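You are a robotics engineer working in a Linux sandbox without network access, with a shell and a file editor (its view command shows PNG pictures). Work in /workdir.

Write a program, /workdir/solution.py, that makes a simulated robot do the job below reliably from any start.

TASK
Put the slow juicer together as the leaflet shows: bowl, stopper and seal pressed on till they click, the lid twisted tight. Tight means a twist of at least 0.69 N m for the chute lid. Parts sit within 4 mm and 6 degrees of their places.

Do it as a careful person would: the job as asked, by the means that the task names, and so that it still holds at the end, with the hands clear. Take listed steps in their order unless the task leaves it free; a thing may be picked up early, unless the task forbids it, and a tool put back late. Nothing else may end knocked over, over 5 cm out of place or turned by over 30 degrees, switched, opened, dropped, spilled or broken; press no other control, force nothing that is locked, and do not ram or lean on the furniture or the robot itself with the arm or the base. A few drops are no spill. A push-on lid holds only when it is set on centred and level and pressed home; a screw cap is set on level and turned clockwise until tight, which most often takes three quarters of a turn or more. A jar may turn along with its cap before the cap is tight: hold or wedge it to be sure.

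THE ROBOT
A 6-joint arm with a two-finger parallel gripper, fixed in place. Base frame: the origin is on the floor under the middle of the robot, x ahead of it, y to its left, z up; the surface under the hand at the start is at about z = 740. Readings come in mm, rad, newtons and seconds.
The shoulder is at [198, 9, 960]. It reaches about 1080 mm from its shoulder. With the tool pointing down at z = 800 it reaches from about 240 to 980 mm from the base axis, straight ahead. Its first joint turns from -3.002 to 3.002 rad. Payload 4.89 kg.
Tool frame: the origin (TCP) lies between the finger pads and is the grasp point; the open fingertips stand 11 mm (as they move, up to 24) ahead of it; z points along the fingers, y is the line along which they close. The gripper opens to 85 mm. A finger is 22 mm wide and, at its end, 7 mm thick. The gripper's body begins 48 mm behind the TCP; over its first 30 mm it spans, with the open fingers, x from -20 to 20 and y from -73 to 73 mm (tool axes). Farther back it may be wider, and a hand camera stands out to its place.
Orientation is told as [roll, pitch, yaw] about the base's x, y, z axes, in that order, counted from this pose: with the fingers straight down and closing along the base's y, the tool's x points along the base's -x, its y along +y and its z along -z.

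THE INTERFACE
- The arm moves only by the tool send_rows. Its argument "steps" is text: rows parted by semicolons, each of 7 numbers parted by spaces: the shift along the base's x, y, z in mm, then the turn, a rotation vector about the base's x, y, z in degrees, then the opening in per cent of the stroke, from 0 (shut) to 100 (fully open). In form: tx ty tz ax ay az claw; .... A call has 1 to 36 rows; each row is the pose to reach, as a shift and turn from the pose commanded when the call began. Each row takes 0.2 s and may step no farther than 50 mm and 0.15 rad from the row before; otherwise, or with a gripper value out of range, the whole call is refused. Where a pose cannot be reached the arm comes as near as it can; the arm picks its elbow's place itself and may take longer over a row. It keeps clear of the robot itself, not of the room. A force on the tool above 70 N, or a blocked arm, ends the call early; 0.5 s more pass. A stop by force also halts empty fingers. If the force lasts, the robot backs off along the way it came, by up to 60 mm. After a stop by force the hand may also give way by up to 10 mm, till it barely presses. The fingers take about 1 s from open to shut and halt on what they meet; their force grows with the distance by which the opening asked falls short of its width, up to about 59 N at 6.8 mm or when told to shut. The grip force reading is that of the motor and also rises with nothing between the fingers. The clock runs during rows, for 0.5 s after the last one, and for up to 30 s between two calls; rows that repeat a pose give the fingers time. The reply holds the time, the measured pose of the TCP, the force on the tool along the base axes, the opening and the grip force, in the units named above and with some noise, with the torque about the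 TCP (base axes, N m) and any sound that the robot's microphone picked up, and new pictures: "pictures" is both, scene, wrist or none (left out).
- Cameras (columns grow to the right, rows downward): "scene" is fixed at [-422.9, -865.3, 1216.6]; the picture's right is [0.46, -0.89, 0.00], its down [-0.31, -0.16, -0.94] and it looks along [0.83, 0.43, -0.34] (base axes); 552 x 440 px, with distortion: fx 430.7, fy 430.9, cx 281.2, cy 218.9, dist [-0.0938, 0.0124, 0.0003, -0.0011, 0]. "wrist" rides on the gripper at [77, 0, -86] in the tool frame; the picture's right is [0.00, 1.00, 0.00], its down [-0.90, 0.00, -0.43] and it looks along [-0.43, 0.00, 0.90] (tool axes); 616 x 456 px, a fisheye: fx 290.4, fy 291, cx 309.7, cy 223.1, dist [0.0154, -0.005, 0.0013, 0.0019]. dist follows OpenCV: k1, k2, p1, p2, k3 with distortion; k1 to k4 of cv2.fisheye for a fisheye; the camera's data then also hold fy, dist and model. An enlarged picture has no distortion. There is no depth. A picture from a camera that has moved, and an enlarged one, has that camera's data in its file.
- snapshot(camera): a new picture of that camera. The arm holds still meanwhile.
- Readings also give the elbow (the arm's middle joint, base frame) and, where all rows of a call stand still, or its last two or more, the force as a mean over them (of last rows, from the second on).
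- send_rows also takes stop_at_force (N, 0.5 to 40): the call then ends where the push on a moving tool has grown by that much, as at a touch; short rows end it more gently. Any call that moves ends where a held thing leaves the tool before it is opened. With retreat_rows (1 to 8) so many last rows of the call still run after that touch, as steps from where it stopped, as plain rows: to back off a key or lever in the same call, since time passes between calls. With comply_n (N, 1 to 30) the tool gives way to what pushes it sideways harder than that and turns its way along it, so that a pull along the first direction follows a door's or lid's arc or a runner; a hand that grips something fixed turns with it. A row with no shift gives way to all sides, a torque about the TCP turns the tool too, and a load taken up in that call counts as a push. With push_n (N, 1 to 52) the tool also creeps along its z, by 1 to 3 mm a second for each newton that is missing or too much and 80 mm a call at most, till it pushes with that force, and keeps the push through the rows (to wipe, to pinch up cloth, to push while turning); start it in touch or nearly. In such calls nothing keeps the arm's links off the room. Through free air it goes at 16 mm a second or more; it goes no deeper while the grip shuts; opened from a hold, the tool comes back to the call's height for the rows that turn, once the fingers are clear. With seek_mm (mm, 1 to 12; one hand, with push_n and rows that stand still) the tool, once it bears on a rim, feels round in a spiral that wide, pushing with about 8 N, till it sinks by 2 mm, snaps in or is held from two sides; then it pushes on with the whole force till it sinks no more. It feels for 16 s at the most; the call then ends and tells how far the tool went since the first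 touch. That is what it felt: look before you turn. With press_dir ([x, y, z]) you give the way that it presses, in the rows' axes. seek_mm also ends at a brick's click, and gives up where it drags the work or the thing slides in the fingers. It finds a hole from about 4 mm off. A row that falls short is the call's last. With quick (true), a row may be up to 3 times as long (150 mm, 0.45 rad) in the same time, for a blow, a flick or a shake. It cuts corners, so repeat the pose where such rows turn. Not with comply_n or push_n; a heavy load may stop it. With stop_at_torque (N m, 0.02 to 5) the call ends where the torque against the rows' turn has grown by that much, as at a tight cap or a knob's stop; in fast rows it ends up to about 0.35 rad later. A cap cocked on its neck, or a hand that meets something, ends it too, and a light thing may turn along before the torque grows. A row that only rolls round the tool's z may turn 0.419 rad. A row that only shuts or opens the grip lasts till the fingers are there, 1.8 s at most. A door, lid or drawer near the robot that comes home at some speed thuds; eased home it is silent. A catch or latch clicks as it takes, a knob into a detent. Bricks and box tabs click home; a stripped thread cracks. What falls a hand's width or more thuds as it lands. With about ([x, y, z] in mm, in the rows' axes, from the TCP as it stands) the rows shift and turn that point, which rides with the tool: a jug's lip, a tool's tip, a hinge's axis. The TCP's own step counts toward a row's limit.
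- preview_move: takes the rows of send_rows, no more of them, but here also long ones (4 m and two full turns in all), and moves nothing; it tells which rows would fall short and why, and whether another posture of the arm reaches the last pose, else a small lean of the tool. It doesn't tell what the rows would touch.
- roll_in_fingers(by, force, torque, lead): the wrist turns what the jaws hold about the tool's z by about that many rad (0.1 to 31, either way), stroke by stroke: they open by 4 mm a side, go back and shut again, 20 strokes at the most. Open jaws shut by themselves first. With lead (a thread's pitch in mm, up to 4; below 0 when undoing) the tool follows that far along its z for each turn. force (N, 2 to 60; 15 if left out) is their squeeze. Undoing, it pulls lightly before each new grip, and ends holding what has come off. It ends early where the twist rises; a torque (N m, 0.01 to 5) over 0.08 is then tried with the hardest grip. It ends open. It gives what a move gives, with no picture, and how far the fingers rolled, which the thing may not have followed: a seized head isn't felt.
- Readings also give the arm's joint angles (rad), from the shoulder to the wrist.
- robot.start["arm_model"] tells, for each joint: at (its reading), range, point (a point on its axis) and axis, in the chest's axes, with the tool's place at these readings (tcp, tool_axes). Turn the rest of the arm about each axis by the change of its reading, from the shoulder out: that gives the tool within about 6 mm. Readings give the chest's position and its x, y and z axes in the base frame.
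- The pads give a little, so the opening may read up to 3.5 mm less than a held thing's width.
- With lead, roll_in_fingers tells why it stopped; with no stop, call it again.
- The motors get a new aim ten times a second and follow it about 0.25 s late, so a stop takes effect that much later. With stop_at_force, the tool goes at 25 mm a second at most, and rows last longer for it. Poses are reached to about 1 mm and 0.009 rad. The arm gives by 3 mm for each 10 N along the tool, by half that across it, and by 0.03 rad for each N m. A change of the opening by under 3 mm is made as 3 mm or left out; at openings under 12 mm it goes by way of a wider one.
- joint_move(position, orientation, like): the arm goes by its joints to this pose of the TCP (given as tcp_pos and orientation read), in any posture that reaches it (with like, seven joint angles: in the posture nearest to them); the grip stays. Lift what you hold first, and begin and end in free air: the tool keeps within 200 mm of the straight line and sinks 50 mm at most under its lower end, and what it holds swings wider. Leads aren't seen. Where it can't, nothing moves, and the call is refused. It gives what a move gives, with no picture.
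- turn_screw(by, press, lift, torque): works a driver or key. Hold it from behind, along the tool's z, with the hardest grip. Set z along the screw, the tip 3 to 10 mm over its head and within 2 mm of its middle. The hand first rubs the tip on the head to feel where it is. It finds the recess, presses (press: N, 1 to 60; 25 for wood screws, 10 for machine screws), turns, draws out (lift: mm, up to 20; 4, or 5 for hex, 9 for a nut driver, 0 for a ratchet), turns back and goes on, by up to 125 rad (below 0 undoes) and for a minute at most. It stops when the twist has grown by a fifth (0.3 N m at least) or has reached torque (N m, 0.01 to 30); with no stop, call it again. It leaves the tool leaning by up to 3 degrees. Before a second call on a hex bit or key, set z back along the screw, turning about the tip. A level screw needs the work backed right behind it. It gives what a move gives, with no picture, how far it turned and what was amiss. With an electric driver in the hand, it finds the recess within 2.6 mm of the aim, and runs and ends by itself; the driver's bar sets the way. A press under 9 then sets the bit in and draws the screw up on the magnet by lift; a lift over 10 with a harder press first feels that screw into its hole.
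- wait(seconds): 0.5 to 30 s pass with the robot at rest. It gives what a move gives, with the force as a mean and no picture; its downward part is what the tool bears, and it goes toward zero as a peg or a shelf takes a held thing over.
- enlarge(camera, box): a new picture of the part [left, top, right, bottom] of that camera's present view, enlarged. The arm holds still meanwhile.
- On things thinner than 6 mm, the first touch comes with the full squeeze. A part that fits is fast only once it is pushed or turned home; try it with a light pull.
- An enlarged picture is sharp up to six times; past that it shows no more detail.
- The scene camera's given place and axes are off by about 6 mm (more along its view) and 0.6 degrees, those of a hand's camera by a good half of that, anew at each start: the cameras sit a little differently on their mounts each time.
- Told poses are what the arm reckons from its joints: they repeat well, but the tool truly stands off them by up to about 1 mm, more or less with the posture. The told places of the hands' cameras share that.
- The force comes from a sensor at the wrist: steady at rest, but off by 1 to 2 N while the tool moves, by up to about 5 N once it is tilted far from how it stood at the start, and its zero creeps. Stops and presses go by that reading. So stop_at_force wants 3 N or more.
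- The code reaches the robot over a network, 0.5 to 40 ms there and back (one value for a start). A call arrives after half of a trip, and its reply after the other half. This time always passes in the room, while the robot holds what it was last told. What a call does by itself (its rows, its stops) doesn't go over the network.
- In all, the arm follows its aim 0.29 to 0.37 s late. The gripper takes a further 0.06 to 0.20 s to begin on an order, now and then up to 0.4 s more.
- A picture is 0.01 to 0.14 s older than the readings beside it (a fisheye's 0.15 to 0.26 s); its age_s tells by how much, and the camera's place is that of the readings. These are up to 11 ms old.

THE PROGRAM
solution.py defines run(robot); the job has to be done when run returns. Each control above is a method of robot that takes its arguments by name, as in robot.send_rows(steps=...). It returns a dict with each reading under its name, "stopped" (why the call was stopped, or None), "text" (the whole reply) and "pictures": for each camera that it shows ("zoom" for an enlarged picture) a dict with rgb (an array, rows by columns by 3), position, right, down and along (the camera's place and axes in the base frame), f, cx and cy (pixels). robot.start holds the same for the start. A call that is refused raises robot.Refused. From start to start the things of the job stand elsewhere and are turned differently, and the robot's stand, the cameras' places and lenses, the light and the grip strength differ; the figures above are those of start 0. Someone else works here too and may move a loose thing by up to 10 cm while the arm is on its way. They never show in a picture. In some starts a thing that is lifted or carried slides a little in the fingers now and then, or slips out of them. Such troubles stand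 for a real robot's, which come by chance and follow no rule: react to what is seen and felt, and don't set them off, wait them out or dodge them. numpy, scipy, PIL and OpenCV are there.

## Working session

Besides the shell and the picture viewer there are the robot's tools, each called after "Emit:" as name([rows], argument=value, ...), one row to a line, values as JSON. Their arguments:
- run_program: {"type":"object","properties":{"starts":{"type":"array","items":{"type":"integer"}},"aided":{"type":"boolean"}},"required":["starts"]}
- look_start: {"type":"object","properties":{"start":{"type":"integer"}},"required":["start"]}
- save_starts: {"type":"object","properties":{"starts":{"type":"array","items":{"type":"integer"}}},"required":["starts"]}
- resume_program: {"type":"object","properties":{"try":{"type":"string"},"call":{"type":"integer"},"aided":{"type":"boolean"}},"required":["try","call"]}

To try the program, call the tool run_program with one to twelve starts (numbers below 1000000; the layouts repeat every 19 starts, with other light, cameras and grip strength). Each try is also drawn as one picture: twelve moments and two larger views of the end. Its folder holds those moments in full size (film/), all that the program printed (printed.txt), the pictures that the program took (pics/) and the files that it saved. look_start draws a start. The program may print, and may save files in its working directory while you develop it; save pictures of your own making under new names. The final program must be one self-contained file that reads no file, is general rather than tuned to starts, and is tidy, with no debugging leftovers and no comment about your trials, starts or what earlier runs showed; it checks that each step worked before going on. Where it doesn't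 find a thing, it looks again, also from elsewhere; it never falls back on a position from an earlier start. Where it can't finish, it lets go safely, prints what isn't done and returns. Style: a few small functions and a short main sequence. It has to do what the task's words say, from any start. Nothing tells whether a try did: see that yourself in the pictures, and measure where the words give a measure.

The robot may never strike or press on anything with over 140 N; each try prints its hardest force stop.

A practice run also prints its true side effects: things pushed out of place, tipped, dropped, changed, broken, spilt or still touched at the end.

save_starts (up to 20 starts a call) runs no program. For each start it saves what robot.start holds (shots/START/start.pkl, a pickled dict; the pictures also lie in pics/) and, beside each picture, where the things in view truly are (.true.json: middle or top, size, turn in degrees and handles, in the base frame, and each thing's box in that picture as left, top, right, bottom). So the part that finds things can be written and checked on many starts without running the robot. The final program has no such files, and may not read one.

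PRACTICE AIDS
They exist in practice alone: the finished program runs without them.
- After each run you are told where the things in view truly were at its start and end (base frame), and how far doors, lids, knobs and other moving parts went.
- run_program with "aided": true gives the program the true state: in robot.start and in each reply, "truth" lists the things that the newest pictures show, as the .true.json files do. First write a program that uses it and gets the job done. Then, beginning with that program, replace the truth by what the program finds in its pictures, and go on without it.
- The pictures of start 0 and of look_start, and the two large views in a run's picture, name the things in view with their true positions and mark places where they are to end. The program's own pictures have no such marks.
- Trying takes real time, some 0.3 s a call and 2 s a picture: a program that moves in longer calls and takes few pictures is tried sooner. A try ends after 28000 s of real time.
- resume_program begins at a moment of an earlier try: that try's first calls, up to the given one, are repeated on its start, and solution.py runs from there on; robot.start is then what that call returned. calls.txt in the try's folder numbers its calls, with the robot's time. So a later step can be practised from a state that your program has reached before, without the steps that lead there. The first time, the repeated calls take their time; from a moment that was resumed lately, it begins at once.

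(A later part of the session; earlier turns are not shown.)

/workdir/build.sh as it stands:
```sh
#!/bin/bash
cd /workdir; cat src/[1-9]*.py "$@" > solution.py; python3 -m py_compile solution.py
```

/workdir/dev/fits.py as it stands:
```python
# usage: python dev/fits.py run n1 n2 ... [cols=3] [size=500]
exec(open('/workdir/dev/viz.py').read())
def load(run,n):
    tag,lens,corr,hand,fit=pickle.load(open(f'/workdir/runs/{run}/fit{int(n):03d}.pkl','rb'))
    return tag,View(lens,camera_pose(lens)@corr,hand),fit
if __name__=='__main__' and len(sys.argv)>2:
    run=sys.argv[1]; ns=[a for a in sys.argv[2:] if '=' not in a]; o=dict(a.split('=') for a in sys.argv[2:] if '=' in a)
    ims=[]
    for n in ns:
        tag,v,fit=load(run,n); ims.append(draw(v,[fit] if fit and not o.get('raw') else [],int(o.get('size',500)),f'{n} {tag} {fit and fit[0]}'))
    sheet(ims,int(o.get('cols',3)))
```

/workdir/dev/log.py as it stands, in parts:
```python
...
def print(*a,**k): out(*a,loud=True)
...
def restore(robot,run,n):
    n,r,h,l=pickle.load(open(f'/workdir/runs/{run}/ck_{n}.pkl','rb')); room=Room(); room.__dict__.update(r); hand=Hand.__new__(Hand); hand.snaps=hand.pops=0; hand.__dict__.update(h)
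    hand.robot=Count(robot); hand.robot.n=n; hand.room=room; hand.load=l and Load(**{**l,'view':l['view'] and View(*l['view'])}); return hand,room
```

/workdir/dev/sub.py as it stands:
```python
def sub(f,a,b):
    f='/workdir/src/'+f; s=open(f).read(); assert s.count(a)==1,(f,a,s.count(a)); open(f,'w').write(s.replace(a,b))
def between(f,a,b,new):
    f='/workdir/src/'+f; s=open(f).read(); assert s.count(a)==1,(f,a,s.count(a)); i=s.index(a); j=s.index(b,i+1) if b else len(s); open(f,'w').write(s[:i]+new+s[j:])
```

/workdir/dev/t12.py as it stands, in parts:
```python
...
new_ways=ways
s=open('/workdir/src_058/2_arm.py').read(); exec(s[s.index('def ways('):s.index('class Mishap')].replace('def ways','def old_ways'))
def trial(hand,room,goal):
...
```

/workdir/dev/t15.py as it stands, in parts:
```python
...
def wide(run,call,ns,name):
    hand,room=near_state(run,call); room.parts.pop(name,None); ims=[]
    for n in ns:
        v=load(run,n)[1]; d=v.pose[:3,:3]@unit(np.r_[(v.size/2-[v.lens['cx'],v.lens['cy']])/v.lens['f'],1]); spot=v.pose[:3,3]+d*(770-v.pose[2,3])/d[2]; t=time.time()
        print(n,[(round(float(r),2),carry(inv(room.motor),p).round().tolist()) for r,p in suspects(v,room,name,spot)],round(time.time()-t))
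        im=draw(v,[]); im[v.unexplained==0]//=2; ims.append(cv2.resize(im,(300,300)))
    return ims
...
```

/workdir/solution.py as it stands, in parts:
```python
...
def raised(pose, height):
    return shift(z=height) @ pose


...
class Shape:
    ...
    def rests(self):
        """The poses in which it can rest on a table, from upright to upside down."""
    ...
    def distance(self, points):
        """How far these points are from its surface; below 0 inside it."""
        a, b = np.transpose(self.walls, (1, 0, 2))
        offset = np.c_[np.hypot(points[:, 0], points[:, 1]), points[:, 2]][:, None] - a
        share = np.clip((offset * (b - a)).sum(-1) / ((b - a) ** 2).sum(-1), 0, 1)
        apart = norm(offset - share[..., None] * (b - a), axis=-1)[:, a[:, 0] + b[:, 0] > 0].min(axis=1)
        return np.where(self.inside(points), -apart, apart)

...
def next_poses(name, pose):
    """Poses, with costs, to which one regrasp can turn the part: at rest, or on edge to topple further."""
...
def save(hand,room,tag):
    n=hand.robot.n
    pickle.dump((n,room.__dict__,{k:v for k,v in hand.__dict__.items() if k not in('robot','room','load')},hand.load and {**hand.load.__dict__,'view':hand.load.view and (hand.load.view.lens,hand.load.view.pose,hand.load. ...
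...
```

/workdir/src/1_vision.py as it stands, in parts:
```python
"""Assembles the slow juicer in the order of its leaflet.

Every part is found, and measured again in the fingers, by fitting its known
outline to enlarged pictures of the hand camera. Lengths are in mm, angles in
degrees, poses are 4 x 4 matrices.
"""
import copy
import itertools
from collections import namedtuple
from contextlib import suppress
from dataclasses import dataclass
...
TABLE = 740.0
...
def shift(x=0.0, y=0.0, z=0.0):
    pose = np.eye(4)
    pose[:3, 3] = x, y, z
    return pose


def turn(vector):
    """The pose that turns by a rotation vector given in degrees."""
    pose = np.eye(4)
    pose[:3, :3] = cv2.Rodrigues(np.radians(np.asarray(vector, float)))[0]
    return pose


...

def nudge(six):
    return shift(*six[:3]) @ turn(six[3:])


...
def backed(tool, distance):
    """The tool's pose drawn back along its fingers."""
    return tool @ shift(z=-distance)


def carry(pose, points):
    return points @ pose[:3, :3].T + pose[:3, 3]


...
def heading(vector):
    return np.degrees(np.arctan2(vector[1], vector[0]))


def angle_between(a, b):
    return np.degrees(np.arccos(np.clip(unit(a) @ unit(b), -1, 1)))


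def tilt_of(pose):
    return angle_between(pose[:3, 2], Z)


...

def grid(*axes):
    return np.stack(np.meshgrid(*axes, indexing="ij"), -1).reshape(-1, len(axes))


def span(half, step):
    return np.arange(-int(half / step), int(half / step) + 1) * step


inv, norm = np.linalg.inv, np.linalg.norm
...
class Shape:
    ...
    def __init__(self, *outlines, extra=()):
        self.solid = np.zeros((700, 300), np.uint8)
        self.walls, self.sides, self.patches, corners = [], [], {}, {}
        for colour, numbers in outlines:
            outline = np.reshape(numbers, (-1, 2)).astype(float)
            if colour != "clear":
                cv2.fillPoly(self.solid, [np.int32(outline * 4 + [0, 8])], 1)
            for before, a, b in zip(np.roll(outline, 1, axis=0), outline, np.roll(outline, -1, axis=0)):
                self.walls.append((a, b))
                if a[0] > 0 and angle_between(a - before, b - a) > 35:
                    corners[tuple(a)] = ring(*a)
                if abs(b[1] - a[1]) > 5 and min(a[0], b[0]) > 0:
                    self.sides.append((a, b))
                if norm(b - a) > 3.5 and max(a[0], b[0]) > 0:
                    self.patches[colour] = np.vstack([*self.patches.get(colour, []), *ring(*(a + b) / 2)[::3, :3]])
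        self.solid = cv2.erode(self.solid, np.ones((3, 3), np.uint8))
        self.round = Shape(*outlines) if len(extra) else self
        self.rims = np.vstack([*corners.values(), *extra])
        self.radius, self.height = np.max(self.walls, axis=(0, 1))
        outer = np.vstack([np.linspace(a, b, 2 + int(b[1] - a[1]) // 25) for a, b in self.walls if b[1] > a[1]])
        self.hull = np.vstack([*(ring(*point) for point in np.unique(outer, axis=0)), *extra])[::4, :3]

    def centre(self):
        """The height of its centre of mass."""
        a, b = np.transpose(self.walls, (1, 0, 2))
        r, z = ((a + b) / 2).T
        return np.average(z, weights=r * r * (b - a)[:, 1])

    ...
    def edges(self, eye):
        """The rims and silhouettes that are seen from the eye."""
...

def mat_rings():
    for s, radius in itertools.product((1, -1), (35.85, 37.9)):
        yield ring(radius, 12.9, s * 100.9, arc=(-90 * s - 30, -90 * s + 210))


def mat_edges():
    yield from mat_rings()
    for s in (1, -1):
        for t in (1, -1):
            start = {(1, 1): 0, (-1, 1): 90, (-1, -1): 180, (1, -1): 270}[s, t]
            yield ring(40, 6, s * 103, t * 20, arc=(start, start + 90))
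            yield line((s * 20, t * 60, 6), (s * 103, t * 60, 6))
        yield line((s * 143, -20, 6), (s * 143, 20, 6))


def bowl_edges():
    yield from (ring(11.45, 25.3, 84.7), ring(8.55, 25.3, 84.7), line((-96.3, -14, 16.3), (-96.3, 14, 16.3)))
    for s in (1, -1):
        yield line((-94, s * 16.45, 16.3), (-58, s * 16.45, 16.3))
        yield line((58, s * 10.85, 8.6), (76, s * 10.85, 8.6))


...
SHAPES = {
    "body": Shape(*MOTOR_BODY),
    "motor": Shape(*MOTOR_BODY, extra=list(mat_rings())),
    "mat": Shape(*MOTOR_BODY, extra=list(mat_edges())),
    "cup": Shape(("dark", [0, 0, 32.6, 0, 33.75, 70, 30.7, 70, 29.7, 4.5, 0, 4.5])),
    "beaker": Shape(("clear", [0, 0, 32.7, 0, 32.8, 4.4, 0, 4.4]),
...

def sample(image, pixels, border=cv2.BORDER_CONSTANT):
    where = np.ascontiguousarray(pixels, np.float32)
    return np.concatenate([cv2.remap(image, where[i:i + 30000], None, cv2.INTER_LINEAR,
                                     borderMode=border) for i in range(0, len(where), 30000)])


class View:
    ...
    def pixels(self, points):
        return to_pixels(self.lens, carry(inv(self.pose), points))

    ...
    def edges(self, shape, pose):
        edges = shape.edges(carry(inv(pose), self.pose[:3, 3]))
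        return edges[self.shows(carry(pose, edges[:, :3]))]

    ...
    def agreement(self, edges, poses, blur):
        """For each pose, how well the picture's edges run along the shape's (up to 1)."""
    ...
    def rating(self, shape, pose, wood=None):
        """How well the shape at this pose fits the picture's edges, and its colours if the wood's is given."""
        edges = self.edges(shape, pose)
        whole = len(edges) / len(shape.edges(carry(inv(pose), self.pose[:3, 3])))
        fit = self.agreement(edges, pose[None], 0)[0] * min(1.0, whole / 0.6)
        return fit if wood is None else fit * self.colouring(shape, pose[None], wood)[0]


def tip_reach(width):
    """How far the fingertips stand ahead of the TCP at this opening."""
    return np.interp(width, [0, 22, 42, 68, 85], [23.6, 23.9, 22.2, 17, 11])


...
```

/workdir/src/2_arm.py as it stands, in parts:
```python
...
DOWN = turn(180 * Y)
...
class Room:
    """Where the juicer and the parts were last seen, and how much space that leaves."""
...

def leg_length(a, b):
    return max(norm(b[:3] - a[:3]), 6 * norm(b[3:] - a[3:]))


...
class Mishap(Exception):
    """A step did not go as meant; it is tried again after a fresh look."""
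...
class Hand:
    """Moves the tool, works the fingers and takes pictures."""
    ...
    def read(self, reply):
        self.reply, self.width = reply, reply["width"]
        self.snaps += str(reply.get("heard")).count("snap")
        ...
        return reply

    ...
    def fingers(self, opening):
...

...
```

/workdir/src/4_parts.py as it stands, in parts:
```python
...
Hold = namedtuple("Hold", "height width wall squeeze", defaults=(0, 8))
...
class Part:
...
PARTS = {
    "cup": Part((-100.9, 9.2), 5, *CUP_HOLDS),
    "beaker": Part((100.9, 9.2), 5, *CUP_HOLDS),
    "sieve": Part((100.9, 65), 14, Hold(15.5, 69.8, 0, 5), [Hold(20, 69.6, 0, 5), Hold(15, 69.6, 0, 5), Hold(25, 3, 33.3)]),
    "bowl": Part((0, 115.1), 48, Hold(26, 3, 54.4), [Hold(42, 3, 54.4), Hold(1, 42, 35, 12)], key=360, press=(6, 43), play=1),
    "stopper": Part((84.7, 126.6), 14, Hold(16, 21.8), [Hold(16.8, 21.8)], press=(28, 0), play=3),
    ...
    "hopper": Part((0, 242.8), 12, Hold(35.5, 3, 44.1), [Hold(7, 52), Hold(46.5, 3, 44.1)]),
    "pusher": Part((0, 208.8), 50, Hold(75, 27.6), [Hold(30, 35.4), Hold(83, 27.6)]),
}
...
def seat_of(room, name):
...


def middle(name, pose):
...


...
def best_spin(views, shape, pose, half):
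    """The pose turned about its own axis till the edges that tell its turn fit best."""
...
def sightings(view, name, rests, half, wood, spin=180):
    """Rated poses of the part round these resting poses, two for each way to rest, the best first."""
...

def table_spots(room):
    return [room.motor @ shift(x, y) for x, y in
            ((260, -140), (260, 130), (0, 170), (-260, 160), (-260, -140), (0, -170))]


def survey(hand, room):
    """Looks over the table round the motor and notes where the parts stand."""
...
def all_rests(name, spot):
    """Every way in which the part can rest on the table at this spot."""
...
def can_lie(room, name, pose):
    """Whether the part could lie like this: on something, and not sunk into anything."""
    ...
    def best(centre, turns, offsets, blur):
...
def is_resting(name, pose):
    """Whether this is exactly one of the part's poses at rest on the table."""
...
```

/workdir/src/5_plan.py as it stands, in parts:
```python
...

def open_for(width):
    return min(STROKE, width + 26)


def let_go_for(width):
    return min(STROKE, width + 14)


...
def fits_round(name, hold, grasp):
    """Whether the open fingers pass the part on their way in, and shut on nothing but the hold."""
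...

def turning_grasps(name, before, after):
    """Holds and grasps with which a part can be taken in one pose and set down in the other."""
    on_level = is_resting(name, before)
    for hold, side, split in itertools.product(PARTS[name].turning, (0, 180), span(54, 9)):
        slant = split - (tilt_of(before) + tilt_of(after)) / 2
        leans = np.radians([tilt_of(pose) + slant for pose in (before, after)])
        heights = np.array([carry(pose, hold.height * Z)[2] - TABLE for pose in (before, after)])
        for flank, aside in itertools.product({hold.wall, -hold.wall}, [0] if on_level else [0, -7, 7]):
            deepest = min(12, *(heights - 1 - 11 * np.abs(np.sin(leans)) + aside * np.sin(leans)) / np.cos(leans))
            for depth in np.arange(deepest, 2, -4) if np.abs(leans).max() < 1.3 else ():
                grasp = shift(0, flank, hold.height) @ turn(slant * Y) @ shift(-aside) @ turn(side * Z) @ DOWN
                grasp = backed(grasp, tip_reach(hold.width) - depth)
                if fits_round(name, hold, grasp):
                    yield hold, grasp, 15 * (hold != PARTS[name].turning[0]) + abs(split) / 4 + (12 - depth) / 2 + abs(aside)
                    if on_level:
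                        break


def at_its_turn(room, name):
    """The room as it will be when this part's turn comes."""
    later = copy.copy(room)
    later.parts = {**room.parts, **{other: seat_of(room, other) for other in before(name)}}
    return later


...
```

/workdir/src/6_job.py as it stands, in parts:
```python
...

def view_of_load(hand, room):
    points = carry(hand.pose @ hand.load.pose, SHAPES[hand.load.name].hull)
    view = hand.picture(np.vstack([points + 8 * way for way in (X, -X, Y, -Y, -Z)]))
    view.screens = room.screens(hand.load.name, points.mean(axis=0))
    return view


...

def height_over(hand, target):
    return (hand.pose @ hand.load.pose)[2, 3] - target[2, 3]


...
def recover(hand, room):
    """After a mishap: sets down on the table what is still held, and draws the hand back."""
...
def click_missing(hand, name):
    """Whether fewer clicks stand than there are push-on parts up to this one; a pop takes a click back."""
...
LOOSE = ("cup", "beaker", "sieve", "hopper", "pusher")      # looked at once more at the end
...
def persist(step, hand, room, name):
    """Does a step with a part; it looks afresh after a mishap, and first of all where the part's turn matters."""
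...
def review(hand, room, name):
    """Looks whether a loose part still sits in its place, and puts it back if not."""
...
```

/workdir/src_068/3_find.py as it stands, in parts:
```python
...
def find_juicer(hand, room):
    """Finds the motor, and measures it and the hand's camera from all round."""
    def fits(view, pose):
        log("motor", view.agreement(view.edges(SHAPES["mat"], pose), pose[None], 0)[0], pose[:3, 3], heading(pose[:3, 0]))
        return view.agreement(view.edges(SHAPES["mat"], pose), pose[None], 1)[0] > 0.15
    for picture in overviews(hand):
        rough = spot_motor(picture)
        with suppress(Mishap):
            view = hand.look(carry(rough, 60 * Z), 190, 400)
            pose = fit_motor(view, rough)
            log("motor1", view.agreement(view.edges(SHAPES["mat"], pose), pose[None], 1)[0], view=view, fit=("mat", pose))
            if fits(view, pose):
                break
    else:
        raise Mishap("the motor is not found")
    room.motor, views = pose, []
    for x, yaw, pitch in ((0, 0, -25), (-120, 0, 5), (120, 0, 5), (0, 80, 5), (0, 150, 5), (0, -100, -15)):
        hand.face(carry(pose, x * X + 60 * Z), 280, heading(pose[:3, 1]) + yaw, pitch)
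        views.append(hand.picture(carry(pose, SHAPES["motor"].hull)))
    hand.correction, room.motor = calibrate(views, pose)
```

```bash
cd /workdir; cat > dev/e5.py <<'E'
def run(robot):
    hand,room=restore(robot,'073_start111',390); hand.load=None; hand.read(robot.start)
    last=[None]; read=hand.read
    def show(r):
        for t in r.get('truth') or []:
            if 'auger' in str(t.get('name','')):
                s=str({k:(np.round(v,1).tolist() if k!='name' else v) for k,v in t.items() if k in('middle','turn','turned','turn_deg','tilt')})
                if s!=last[0]: print(hand.robot.n,s); last[0]=s
    print([t for t in robot.start.get('truth',[]) if 'auger' in str(t)])
    old=hand.robot.r
    class W:
        start=old.start; Refused=old.Refused
        def __getattr__(s,k):
            def g(**kw):
                r=getattr(old,k)(**kw); show(r); return r
            return g
    hand.robot.r=W()
    fl=hand.follow
    def follow(poses,**o):
        a=fl(poses,**o)
        if o.get('push_n'): hand.robot.snapshot(camera='wrist')
        return a
    hand.follow=follow
    for name in ('lid','hopper','pusher'):
        print('--',name,hand.robot.n); persist(install,hand,room,name)
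E
./build.sh dev/log.py dev/e5.py; python3 - <<'E'
import json,glob
f=sorted(glob.glob('/workdir/shots/*/pics/*wrist.true.json'))[0]; d=json.load(open(f)); print(str(d)[:400])
E
```

```text
{'time_s': 0.0, 'things': [{'name': 'juice beaker', 'centre': [190.0, -552.0, 775.0], 'size': [68.0, 66.0, 70.0], 'yaw': -119.0, 'tilt': 0, 'foot_top_z': [740.0, 810.0], 'box': [70, -51, 153, 26]}, {'name': 'pulp cup', 'centre': [593.0, -124.0, 775.0], 'size': [68.0, 66.0, 70.0], 'yaw': -32.0, 'tilt': 0, 'foot_top_z': [740.0, 810.0], 'box': [330, 165, 374, 215]}, {'name': 'froth sieve', 'centre': 
```

```bash
cd /workdir; sed -i "s/('middle','turn','turned','turn_deg','tilt')/('yaw','tilt')/; s/^    print(\[t for t in robot.start.*$//" dev/e5.py; ./build.sh dev/log.py dev/e5.py
```

```text
(no output)
```

Emit:
resume_program(try="073_start111", call=390, aided=true)

```text
start 111: the program ran to its end; ended at 1006 s after 124 calls; force stops 0; side effects: none; picture: runs/080_start111/film.png
truly, at the start (base frame, mm): 
truly, at the end (base frame, mm): juice beaker middle [501.0, -616.0, 784.0], turned 145.0 degrees; pulp cup middle [643.0, -474.0, 784.0], turned 128.0 degrees; froth sieve middle [500.0, -617.0, 819.0], turned -161.0 degrees; wiper frame middle [573.0, -545.0, 892.0], turned -60.0 degrees; strainer basket middle [573.0, -546.0, 899.0], turned 35.0 degrees; auger middle [573.0, -545.0, 906.0], turned -135.0 degrees; hopper middle [573.0, -546.0, 1005.0], turned 63.0 degrees; pusher middle [573.0, -545.0, 994.0], turned -111.0 degrees; juicer bowl middle [572.0, -545.0, 881.0], turned -135.0 degrees; spout stopper middle [513.0, -605.0, 881.0], turned -130.0 degrees; shaft seal middle [573.0, -545.0, 869.0], turned 167.0 degrees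; chute lid middle [573.0, -545.0, 946.0], turned -26.0 degrees; juicer motor middle [573.0, -545.0, 821.0], turned -135.0 degrees; leaflet middle [747.0, -845.0, 873.0], turned -134.0 degrees
-- lid 390
391 {'yaw': -135.0, 'tilt': 0}
-- hopper 460
-- pusher 486
```

```bash
cd /workdir; grep -E " twist |  !" runs/073_start111/log.txt | tail -28 | cut -c1-140; cat dev/mf.py | head -30
```

```text
 177  418.3    ! send_rows  {'heard': 'snap'} [572.7, -544.3, 884.3]
 178  419.6    ! send_rows stopped in row 4: the held thing left the tool  [573.2, -544.2, 898.9]
 251  562.3    ! send_rows stopped in row 3: it sank and bears again, or is held from two sides {'the tool went since the first touch': [1.3
 270  591.1    ! send_rows  {'heard': 'snap'} [513.1, -605.3, 919.3]
 305  652.2    ! send_rows  {'heard': 'snap'} [573.1, -544.7, 888.4]
 421  867.1 twist 12.0 0.08 [0.25, 0.23, 0.8] [0.2, -1.1, 4.4] 42.8
 422  868.5 twist 24.0 0.09 [0.35, 0.23, 0.3] [0.5, -0.9, 4.6] 42.8
 423  870.0 twist 36.0 0.09 [0.35, 0.13, -0.1] [0.0, -1.2, 4.9] 42.8
 424  871.4 twist 48.0 0.1 [0.25, 0.03, -0.6] [-0.3, -0.7, 4.2] 42.8
 425  872.8 twist 60.0 0.08 [0.15, -0.07, -1.0] [-1.4, -0.8, 4.2] 42.8
 426  874.2 twist 72.0 0.33 [0.15, 0.03, -1.1] [-1.7, 0.7, 4.0] 42.8
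 427  875.6 twist 80.22 0.54 [0.25, 0.03, -1.4] [-3.2, 3.1, 25.0] 42.8
 428  877.0 twist 83.78 0.58 [0.35, -0.27, -1.8] [-2.7, 2.5, 24.2] 42.4
 429  878.4 twist 86.44 0.69 [0.35, -0.37, -1.9] [-0.5, 1.2, 24.2] 42.4
 430  879.8 twist 87.94 0.73 [0.35, -0.37, -1.9] [-1.0, 0.9, 26.2] 42.4
 431  881.2 twist 89.44 0.75 [0.35, -0.37, -2.0] [-1.4, 1.0, 26.9] 42.4
 432  882.6 twist 90.94 0.74 [0.35, -0.37, -2.0] [-1.4, 0.5, 24.9] 42.4
 433  884.0 twist 92.44 0.76 [0.35, -0.37, -2.1] [-1.5, 0.8, 24.4] 42.4
 434  885.4 twist 93.94 0.75 [0.35, -0.37, -2.1] [-1.8, 1.3, 24.9] 42.4
 435  886.8 twist 95.44 0.92 [0.35, -0.57, -2.1] [-0.9, 0.2, 24.9] 42.4
 436  888.2 twist 96.94 1.22 [0.35, -0.77, -1.9] [-2.0, -0.5, 24.3] 42.8
# usage: python dev/mf.py run:n run:n ... [cols=] [size=] [raw=1]; n may be a film index like f11
exec(open('/workdir/dev/fits.py').read().split("if __name__")[0])
o=dict(a.split('=') for a in sys.argv[1:] if '=' in a); S=int(o.get('size',400)); ims=[]; run=None
for a in sys.argv[1:]:
    if '=' in a: continue
    if ':' in a: run,a=a.split(':'); run=run.replace('_','_start')
    if a[0]=='f':
        im=cv2.imread(sorted(glob.glob(f'/workdir/runs/{run}/film/*.png'))[int(a[1:])]); h,w=im.shape[:2]; im=cv2.resize(im[:,(w-h)//2:(w+h)//2],(S,S),interpolation=cv2.INTER_AREA); ims.append(im); continue
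    tag,v,fit=load(run,a); ims.append(draw(v,[fit] if fit and not o.get('raw') else [],S,f'{run} {a} {tag} {fit and fit[0]}'))
sheet(ims,int(o.get('cols',3)))
```

```bash
cd /workdir; cat > dev/t41.py <<'E'
exec(open('/workdir/dev/fits.py').read().split("if __name__")[0])
log=lambda *a,**k:None
run='073_start111'
room=Room(); room.__dict__.update(pickle.load(open(f'/workdir/runs/{run}/ck_390.pkl','rb'))[1])
seat=seat_of(room,'auger')
for n in (102,109,111,118):
    views=[load(run,str(k))[1] for k in (n,n+1)]
    p=best_spin(views,SHAPES['auger'],seat,180)
    print(n, round(heading((inv(seat)@p)[:3,0]),1), [round(v.rating(SHAPES['auger'],p),2) for v in views])
E
python3 dev/t41.py; python3 dev/mf.py 073_111:109 110 111 112 raw=1 size=380 cols=4
```

```text
102 -0.0 [np.float64(0.46), np.float64(0.4)]
109 32.8 [np.float64(0.21), np.float64(0.12)]
111 -164.1 [np.float64(0.17), np.float64(0.1)]
118 -139.5 [np.float64(0.14), np.float64(-0.02)]
```

View /workdir/pics/g.png

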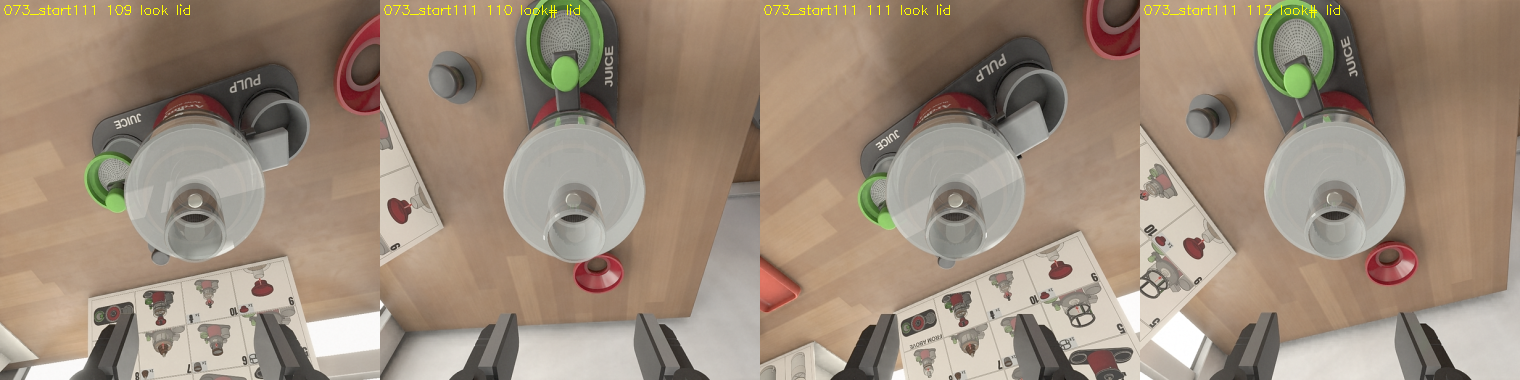

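```bash
cd /workdir; cat > final.sh <<'E'
#!/bin/bash
# builds the final solution.py: the sources without their log() and save() lines
cd /workdir; cat src/[1-9]*.py | grep -v -E '^\s*(if [^:]*: )?(log|save)\(' > solution.py; python3 -m py_compile solution.py
E
chmod +x final.sh; ./final.sh; wc -l solution.py; grep -n "log(\|save(\|open(\|print(" solution.py; awk 'length>120{print FILENAME": "FNR": "length": "$0}' solution.py; python3 -m pyflakes solution.py 2>&1 | head; python3 - <<'E'
import ast
t=ast.parse(open('/workdir/solution.py').read())
fs=[(n.end_lineno-n.lineno+1,n.name,bool(ast.get_docstring(n))) for n in ast.walk(t) if isinstance(n,ast.FunctionDef)]
print(len(fs),sorted(fs,reverse=True)[:12])
import re,collections
src=open('/workdir/solution.py').read()
names=[n.name for n in ast.walk(t) if isinstance(n,(ast.FunctionDef,ast.ClassDef))]
print('used once:',[n for n in names if len(re.findall(r'\b'+n+r'\b',src))<2])
E
```

```text
1675 solution.py
376:            r, g, b = np.moveaxis(np.log((self.tone ** 2 + 2) / wood), 2, 0)
1642:            print(f"{name}: {mishap}")
1672:        print("The juicer is put together.")
1674:        print(f"Stopped, as {mishap}. Not done: {', '.join(undone)}.")
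solution.py: 657: 121:             if self.load and ("left the tool" in stopped or self.width < min(self.load.width - 2.5, self.opening + 1.5)):
solution.py: 877: 124:     "sieve": Part((100.9, 65), 14, Hold(15.5, 69.8, 0, 5), [Hold(20, 69.6, 0, 5), Hold(15, 69.6, 0, 5), Hold(25, 3, 33.3)]),
solution.py: 878: 126:     "bowl": Part((0, 115.1), 48, Hold(26, 3, 54.4), [Hold(42, 3, 54.4), Hold(1, 42, 35, 12)], key=360, press=(6, 43), play=1),
solution.py: 1050: 124:         for pose in best(shift(*spot), [turn(yaw * Z) @ turn(tilt * Y) for yaw in yaws], grid(*[span(48, 6)] * 3), 2.5)[:2]:
solution.py: 1082: 121:     return [(rating, middle(name, pose)) for rating, pose in sightings(view, name, all_rests(name, spot), 180, room.wood)
solution.py: 1219: 125:                     yield hold, grasp, 15 * (hold != PARTS[name].turning[0]) + abs(split) / 4 + (12 - depth) / 2 + abs(aside)
python3.13: No module named pyflakes
164 [(27, 'twist_tight', True), (26, 'ways', True), (25, 'plan_moving', True), (24, 'arm_posture', True), (23, 'take', True), (23, 'run', False), (21, 'gap', True), (21, '__init__', False), (19, 'work_in', True), (19, 'prod', True), (18, 'tumbled_fits', True), (18, 'shows', True)]
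used once: []
```

```bash
cd /workdir; cp -r src src_079; python3 - <<'E'
exec(open('dev/sub.py').read())
sub('2_arm.py','''            if self.load and ("left the tool" in stopped or self.width < min(self.load.width - 2.5, self.opening + 1.5)):
''','''            empty = self.load and self.width < min(self.load.width - 2.5, self.opening + 1.5)
            if empty or (self.load and "left the tool" in stopped):
''')
sub('4_parts.py','''Hold(15.5, 69.8, 0, 5), [Hold(20, 69.6, 0, 5),''','''Hold(15.5, 69.8, 0, 5),
                  [Hold(20, 69.6, 0, 5),''')
sub('4_parts.py','''Hold(1, 42, 35, 12)], key=360,''','''Hold(1, 42, 35, 12)],
                 key=360,''')
sub('4_parts.py','''        for pose in best(shift(*spot), [turn(yaw * Z) @ turn(tilt * Y) for yaw in yaws], grid(*[span(48, 6)] * 3), 2.5)[:2]:
''','''        turns = [turn(yaw * Z) @ turn(tilt * Y) for yaw in yaws]
        for pose in best(shift(*spot), turns, grid(*[span(48, 6)] * 3), 2.5)[:2]:
''')
sub('4_parts.py','''    return [(rating, middle(name, pose)) for rating, pose in sightings(view, name, all_rests(name, spot), 180, room.wood)
            if can_lie(room, name, pose)][:2]
''','''    found = sightings(view, name, all_rests(name, spot), 180, room.wood)
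    return [(rating, middle(name, pose)) for rating, pose in found if can_lie(room, name, pose)][:2]
''')
between('5_plan.py','def turning_grasps','def at_its_turn','''def turning_grasps(name, start, end):
    """Holds, grasps and costs with which a part can be taken in one pose and set down in the other."""
    on_level, holds = is_resting(name, start), PARTS[name].turning
    for hold, side, split in itertools.product(holds, (0, 180), span(54, 9)):
        slant = split - (tilt_of(start) + tilt_of(end)) / 2
        leans = np.radians([tilt_of(pose) + slant for pose in (start, end)])
        heights = np.array([carry(pose, hold.height * Z)[2] - TABLE for pose in (start, end)])
        for flank, aside in itertools.product({hold.wall, -hold.wall}, [0] if on_level else [0, -7, 7]):
            deepest = min(12, *(heights - 1 - 11 * np.abs(np.sin(leans)) + aside * np.sin(leans)) / np.cos(leans))
            for depth in np.arange(deepest, 2, -4) if np.abs(leans).max() < 1.3 else ():
                grasp = shift(0, flank, hold.height) @ turn(slant * Y) @ shift(-aside) @ turn(side * Z) @ DOWN
                grasp = backed(grasp, tip_reach(hold.width) - depth)
                if fits_round(name, hold, grasp):
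                    yield hold, grasp, 15 * (hold != holds[0]) + abs(split) / 4 + (12 - depth) / 2 + abs(aside)
                    if on_level:
                        break


''')
between('3_find.py','    def fits(view, pose):','    for picture in overviews','')
sub('3_find.py','''            if fits(view, pose):
''','''            if view.agreement(view.edges(SHAPES["mat"], pose), pose[None], 1)[0] > 0.15:
''')
sub('1_vision.py','''            for before, a, b in zip(np.roll(outline, 1, axis=0)''','''            for last, a, b in zip(np.roll(outline, 1, axis=0)''')
sub('1_vision.py','angle_between(a - before, b - a)','angle_between(a - last, b - a)')
sub('1_vision.py','''"""Assembles the slow juicer in the order of its leaflet.

Every part is found, and measured again in the fingers, by fitting its known
outline to enlarged pictures of the hand camera. Lengths are in mm, angles in
degrees, poses are 4 x 4 matrices.
"""''','''"""Assembles the slow juicer in the order of its leaflet.

Every part is found, measured again in the fingers and checked at its seat by
fitting its known outline to enlarged pictures of the hand camera. Push-on parts
are pressed till their click is heard; the lid is twisted till the wrist feels it
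tight. A part that has slipped or was moved is looked for and stood up again.

Lengths are in mm, angles in degrees, poses are 4 x 4 matrices. The main sequence
is `run`, at the end of the file.
"""''')
docs={
 ('1_vision.py','def nudge(six):\n'):'The pose for a small shift and a small turn, given as six numbers.',
 ('1_vision.py','def carry(pose, points):\n'):'Points given in the frame of a pose, as seen from outside it.',
 ('1_vision.py','def grid(*axes):\n'):'All combinations of these values, one to a row.',
 ('1_vision.py','def span(half, step):\n'):'Evenly spaced values from -half to half, with 0 among them.',
 ('1_vision.py','def mat_rings():\n'):"The rims round the places of cup and beaker on the motor's mat.",
 ('1_vision.py','def mat_edges():\n'):"The outline of the motor's mat.",
 ('1_vision.py','def bowl_edges():\n'):'Its juice spout and its pulp chute.',
 ('1_vision.py','def sample(image, pixels, border=cv2.BORDER_CONSTANT):\n'):"The image's values at these pixels.",
 ('2_arm.py','def leg_length(a, b):\n'):'The length of the move between two stations; a degree counts as 6 mm.',
 ('4_parts.py','def table_spots(room):\n'):'Places round the motor from which views cover the table.',
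 ('5_plan.py','def open_for(width):\n'):'The opening with which the fingers come at something this wide.',
 ('5_plan.py','def let_go_for(width):\n'):'The opening with which the fingers leave something this wide.',
 ('6_job.py','def view_of_load(hand, room):\n'):'A picture of the part in the fingers.',
 ('6_job.py','def height_over(hand, target):\n'):'How far the held part is above its target.',
}
for (f,h),d in docs.items(): sub(f,h,h+'    """'+d+'"""\n')
between('6_job.py','def run(robot):','\0','') if False else None
s=open('src/6_job.py').read(); s=s[:s.index('def run(robot):')]+'''def run(robot):
    room = Room()
    hand = Hand(robot, room)
    undone = list(PARTS)
    try:
        find_juicer(hand, room)
        survey(hand, room)
        save(hand, room, "survey")
        for name in PARTS:
            with suppress(Mishap):
                persist(fetch, hand, room, name)
        for name in PARTS:
            persist(install, hand, room, name)
            undone.remove(name)
            save(hand, room, name)
        for name in LOOSE:
            undone = [name]
            review(hand, room, name)
        if click_missing(hand, "pusher"):
            undone = ["the clicks"]
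            raise Mishap("a pop was heard under the tight lid")
        print("The juicer is put together.")
    except Exception as trouble:
        print(f"Stopped: {trouble}. Not done: {', '.join(undone)}.")
    recover(hand, room)
'''
open('src/6_job.py','w').write(s)
E
./final.sh; awk 'length>120{print FILENAME": "FNR": "length": "$0}' solution.py; diff <(cat src_079/[1-9]*.py) <(cat src/[1-9]*.py) | grep -c '^[<>]'; sed -n '/^def find_juicer/,/^# ---/p' solution.py; sed -n '/^def mat_edges/,/^def bowl/p' solution.py
```

```text
69
def find_juicer(hand, room):
    """Finds the motor, and measures it and the hand's camera from all round."""
    for picture in overviews(hand):
        rough = spot_motor(picture)
        with suppress(Mishap):
            view = hand.look(carry(rough, 60 * Z), 190, 400)
            pose = fit_motor(view, rough)
            if view.agreement(view.edges(SHAPES["mat"], pose), pose[None], 1)[0] > 0.15:
                break
    else:
        raise Mishap("the motor is not found")
    room.motor, views = pose, []
    for x, yaw, pitch in ((0, 0, -25), (-120, 0, 5), (120, 0, 5), (0, 80, 5), (0, 150, 5), (0, -100, -15)):
        hand.face(carry(pose, x * X + 60 * Z), 280, heading(pose[:3, 1]) + yaw, pitch)
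        views.append(hand.picture(carry(pose, SHAPES["motor"].hull)))
    hand.correction, room.motor = calibrate(views, pose)


# ----------------------------------------------------------- finding the parts
def mat_edges():
    """The outline of the motor's mat."""
    yield from mat_rings()
    for s in (1, -1):
        for t in (1, -1):
            start = {(1, 1): 0, (-1, 1): 90, (-1, -1): 180, (1, -1): 270}[s, t]
            yield ring(40, 6, s * 103, t * 20, arc=(start, start + 90))
            yield line((s * 20, t * 60, 6), (s * 103, t * 60, 6))
        yield line((s * 143, -20, 6), (s * 143, 20, 6))


def bowl_edges():
```

```bash
cd /workdir; cat > dev/t42.py <<'E'
exec(open('/workdir/solution.py').read())
def pad(width):
    tip=tip_reach(width); return grid(np.linspace(-11,11,12),[-width/2,width/2],tip-np.arange(0,38,1.5))
for name in PARTS:
    sh=SHAPES[name]
    for rest in sh.rests():
        st=raised(rest,TABLE)
        if tilt_of(rest)<1: continue
        for nxt,_ in next_poses(name,st):
            out={}
            for hold,grasp,cost in turning_grasps(name,st,raised(nxt,TABLE)):
                # the width at which the pads first touch the part
                w=next((w for w in np.arange(min(85,hold.width+20),hold.width-1,-1) if (sh.distance(carry(grasp,pad(w)))<0.15).any()),hold.width)
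                out.setdefault(hold.height,[]).append((round(cost),int(round(w-hold.width))))
            bad={h:sorted(set(v))[:7] for h,v in out.items() if any(x[1]>4 for x in v)}
            if bad: print(name,round(tilt_of(rest)),'->',round(tilt_of(nxt)),bad)
E
python3 dev/t42.py
```

```text
cup 89 -> 0 {64: [(15, 17), (17, 11), (20, 8), (22, 7)]}
beaker 89 -> 0 {64: [(15, 17), (17, 11), (20, 8), (22, 7)]}
bowl 91 -> 0 {42: [(0, 8), (2, 6), (4, 4), (7, 3)]}
bowl 180 -> 91 {1: [(15, 3), (17, 3), (17, 16), (20, 0), (22, 0)]}
bowl 180 -> 68 {1: [(17, 7), (20, 3)]}
bowl 180 -> 68 {1: [(17, 7), (20, 3)]}
frame 90 -> 0 {56: [(0, 7), (2, 6), (4, 3), (4, 11), (7, 4)]}
frame 180 -> 90 {3: [(15, 8), (17, 5), (17, 12), (20, 4), (22, 3)]}
basket 80 -> 0 {12: [(9, 5), (12, 5)], 67: [(15, 9), (17, 7), (20, 5), (22, 4)]}
basket 180 -> 80 {12: [(0, 5), (2, 5), (4, 5)]}
auger 110 -> 0 {53: [(22, 15), (23, 16)]}
auger 110 -> 10 {53: [(20, 14), (22, 16), (23, 16)]}
auger 110 -> 10 {53: [(20, 14), (22, 16), (23, 16)]}
lid 125 -> 90 {6: [(22, 8), (24, 5), (26, 4), (28, 3)]}
lid 180 -> 90 {6: [(15, 8), (17, 5), (20, 4), (22, 3)]}
lid 180 -> 125 {6: [(15, 4), (17, 3), (17, 5), (20, 3), (20, 8), (22, 2), (24, 3)]}
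hopper 60 -> 0 {46.5: [(15, 8), (17, 7), (17, 8), (20, 4), (20, 8), (22, 3), (22, 8)]}
hopper 180 -> 80 {7: [(4, 7), (6, 6), (6, 10), (8, 4), (8, 11)]}
hopper 180 -> 80 {7: [(4, 7), (6, 6), (6, 10), (8, 4), (8, 11)]}
hopper 180 -> 68 {7: [(4, 8), (6, 8), (6, 10), (8, 6)]}
hopper 180 -> 68 {7: [(4, 8), (6, 8), (6, 10), (8, 6)]}
pusher 84 -> 0 {30: [(0, 10), (2, 8), (4, 2), (6, 11), (7, 0), (11, 11)]}
```

```bash
cd /workdir; cat > dev/t43.py <<'E'
exec(open('/workdir/dev/t42.py').read().split('for name in PARTS')[0])
name='pusher'; sh=SHAPES[name]; print(sh.centre())
for h in (36,30,26,22,18):
    PARTS[name].turning[0]=Hold(h,35.4)
    st=raised(sh.rests()[1],TABLE); nxt=raised(sh.rests()[0],TABLE); out=set()
    for hold,grasp,cost in turning_grasps(name,st,nxt):
        w=next((w for w in np.arange(hold.width+20,hold.width-1,-1) if (sh.distance(carry(grasp,pad(w)))<0.15).any()),hold.width)
        if hold.height==h: out.add((round(angle_between(-Z,(nxt@grasp)[:3,2])),round(cost),int(round(w-hold.width))))
    print(h,sorted(out))
E
python3 dev/t43.py; grep -h -A12 "turning pusher" runs/0[5-7]*/log.txt | grep -E "turning pusher|gripped pusher" | awk '{ if ($3=="turning") printf "%s%s lean %s %s | ", $6,$7,$10,$11; else print $(NF-2)}' | head -30
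```

```text
37.387730448843264
36 [(60, 6, 11), (69, 7, 10)]
30 [(15, 11, 11), (33, 6, 11), (42, 0, 10), (51, 2, 8), (60, 4, 2), (69, 7, 0)]
26 [(33, 2, 11), (42, 0, 9), (51, 2, 5), (60, 4, 0), (69, 7, 0)]
22 [(24, 8, 11), (33, 2, 10), (42, 0, 0), (51, 2, 0), (60, 4, 0), (69, 7, 0)]
18 [(24, 8, 11), (33, 2, 0), (42, 0, 0), (51, 2, 0), (60, 4, 0), (69, 7, 0)]
[36,35.4, lean [-16.92, 6.16, | [83,27.6, lean [13.5, 20.26, | 27.6
[36,35.4, lean [-16.92, 6.16, | [36,35.4, lean [-15.89, 20.02, | 46.4
[36,35.4, lean [-16.35, 19.65, | 46.4
[36,35.4, lean [-18.75, 28.09, | 35.7
[83,27.6, lean [-12.9, 46.08, | 19.3
[83,27.6, lean [-17.38, 48.89, | [83,27.6, lean [0.93, 17.64, | 27.6
[36,35.4, lean [20.14, -41.3, | 46.8
[36,35.4, lean [26.02, -21.86, | 35.5
[36,35.4, lean [-23.45, 3.94, | 46.4
[36,35.4, lean [-41.71, -0.11, | 45.2
[36,35.4, lean [-27.47, -12.8, | 46.4
[83,27.6, lean [-25.23, -4.11, | 27.7
```

```bash
cd /workdir; sed -i 's/\[Hold(30, 35.4), Hold(83, 27.6)\]/[Hold(18, 35.4), Hold(83, 27.6)]/' src/4_parts.py; ./final.sh; grep -n "Hold(18" solution.py; cp solution.py final_081.py
```

```text
901:    "pusher": Part((0, 208.8), 50, Hold(75, 27.6), [Hold(18, 35.4), Hold(83, 27.6)]),
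```

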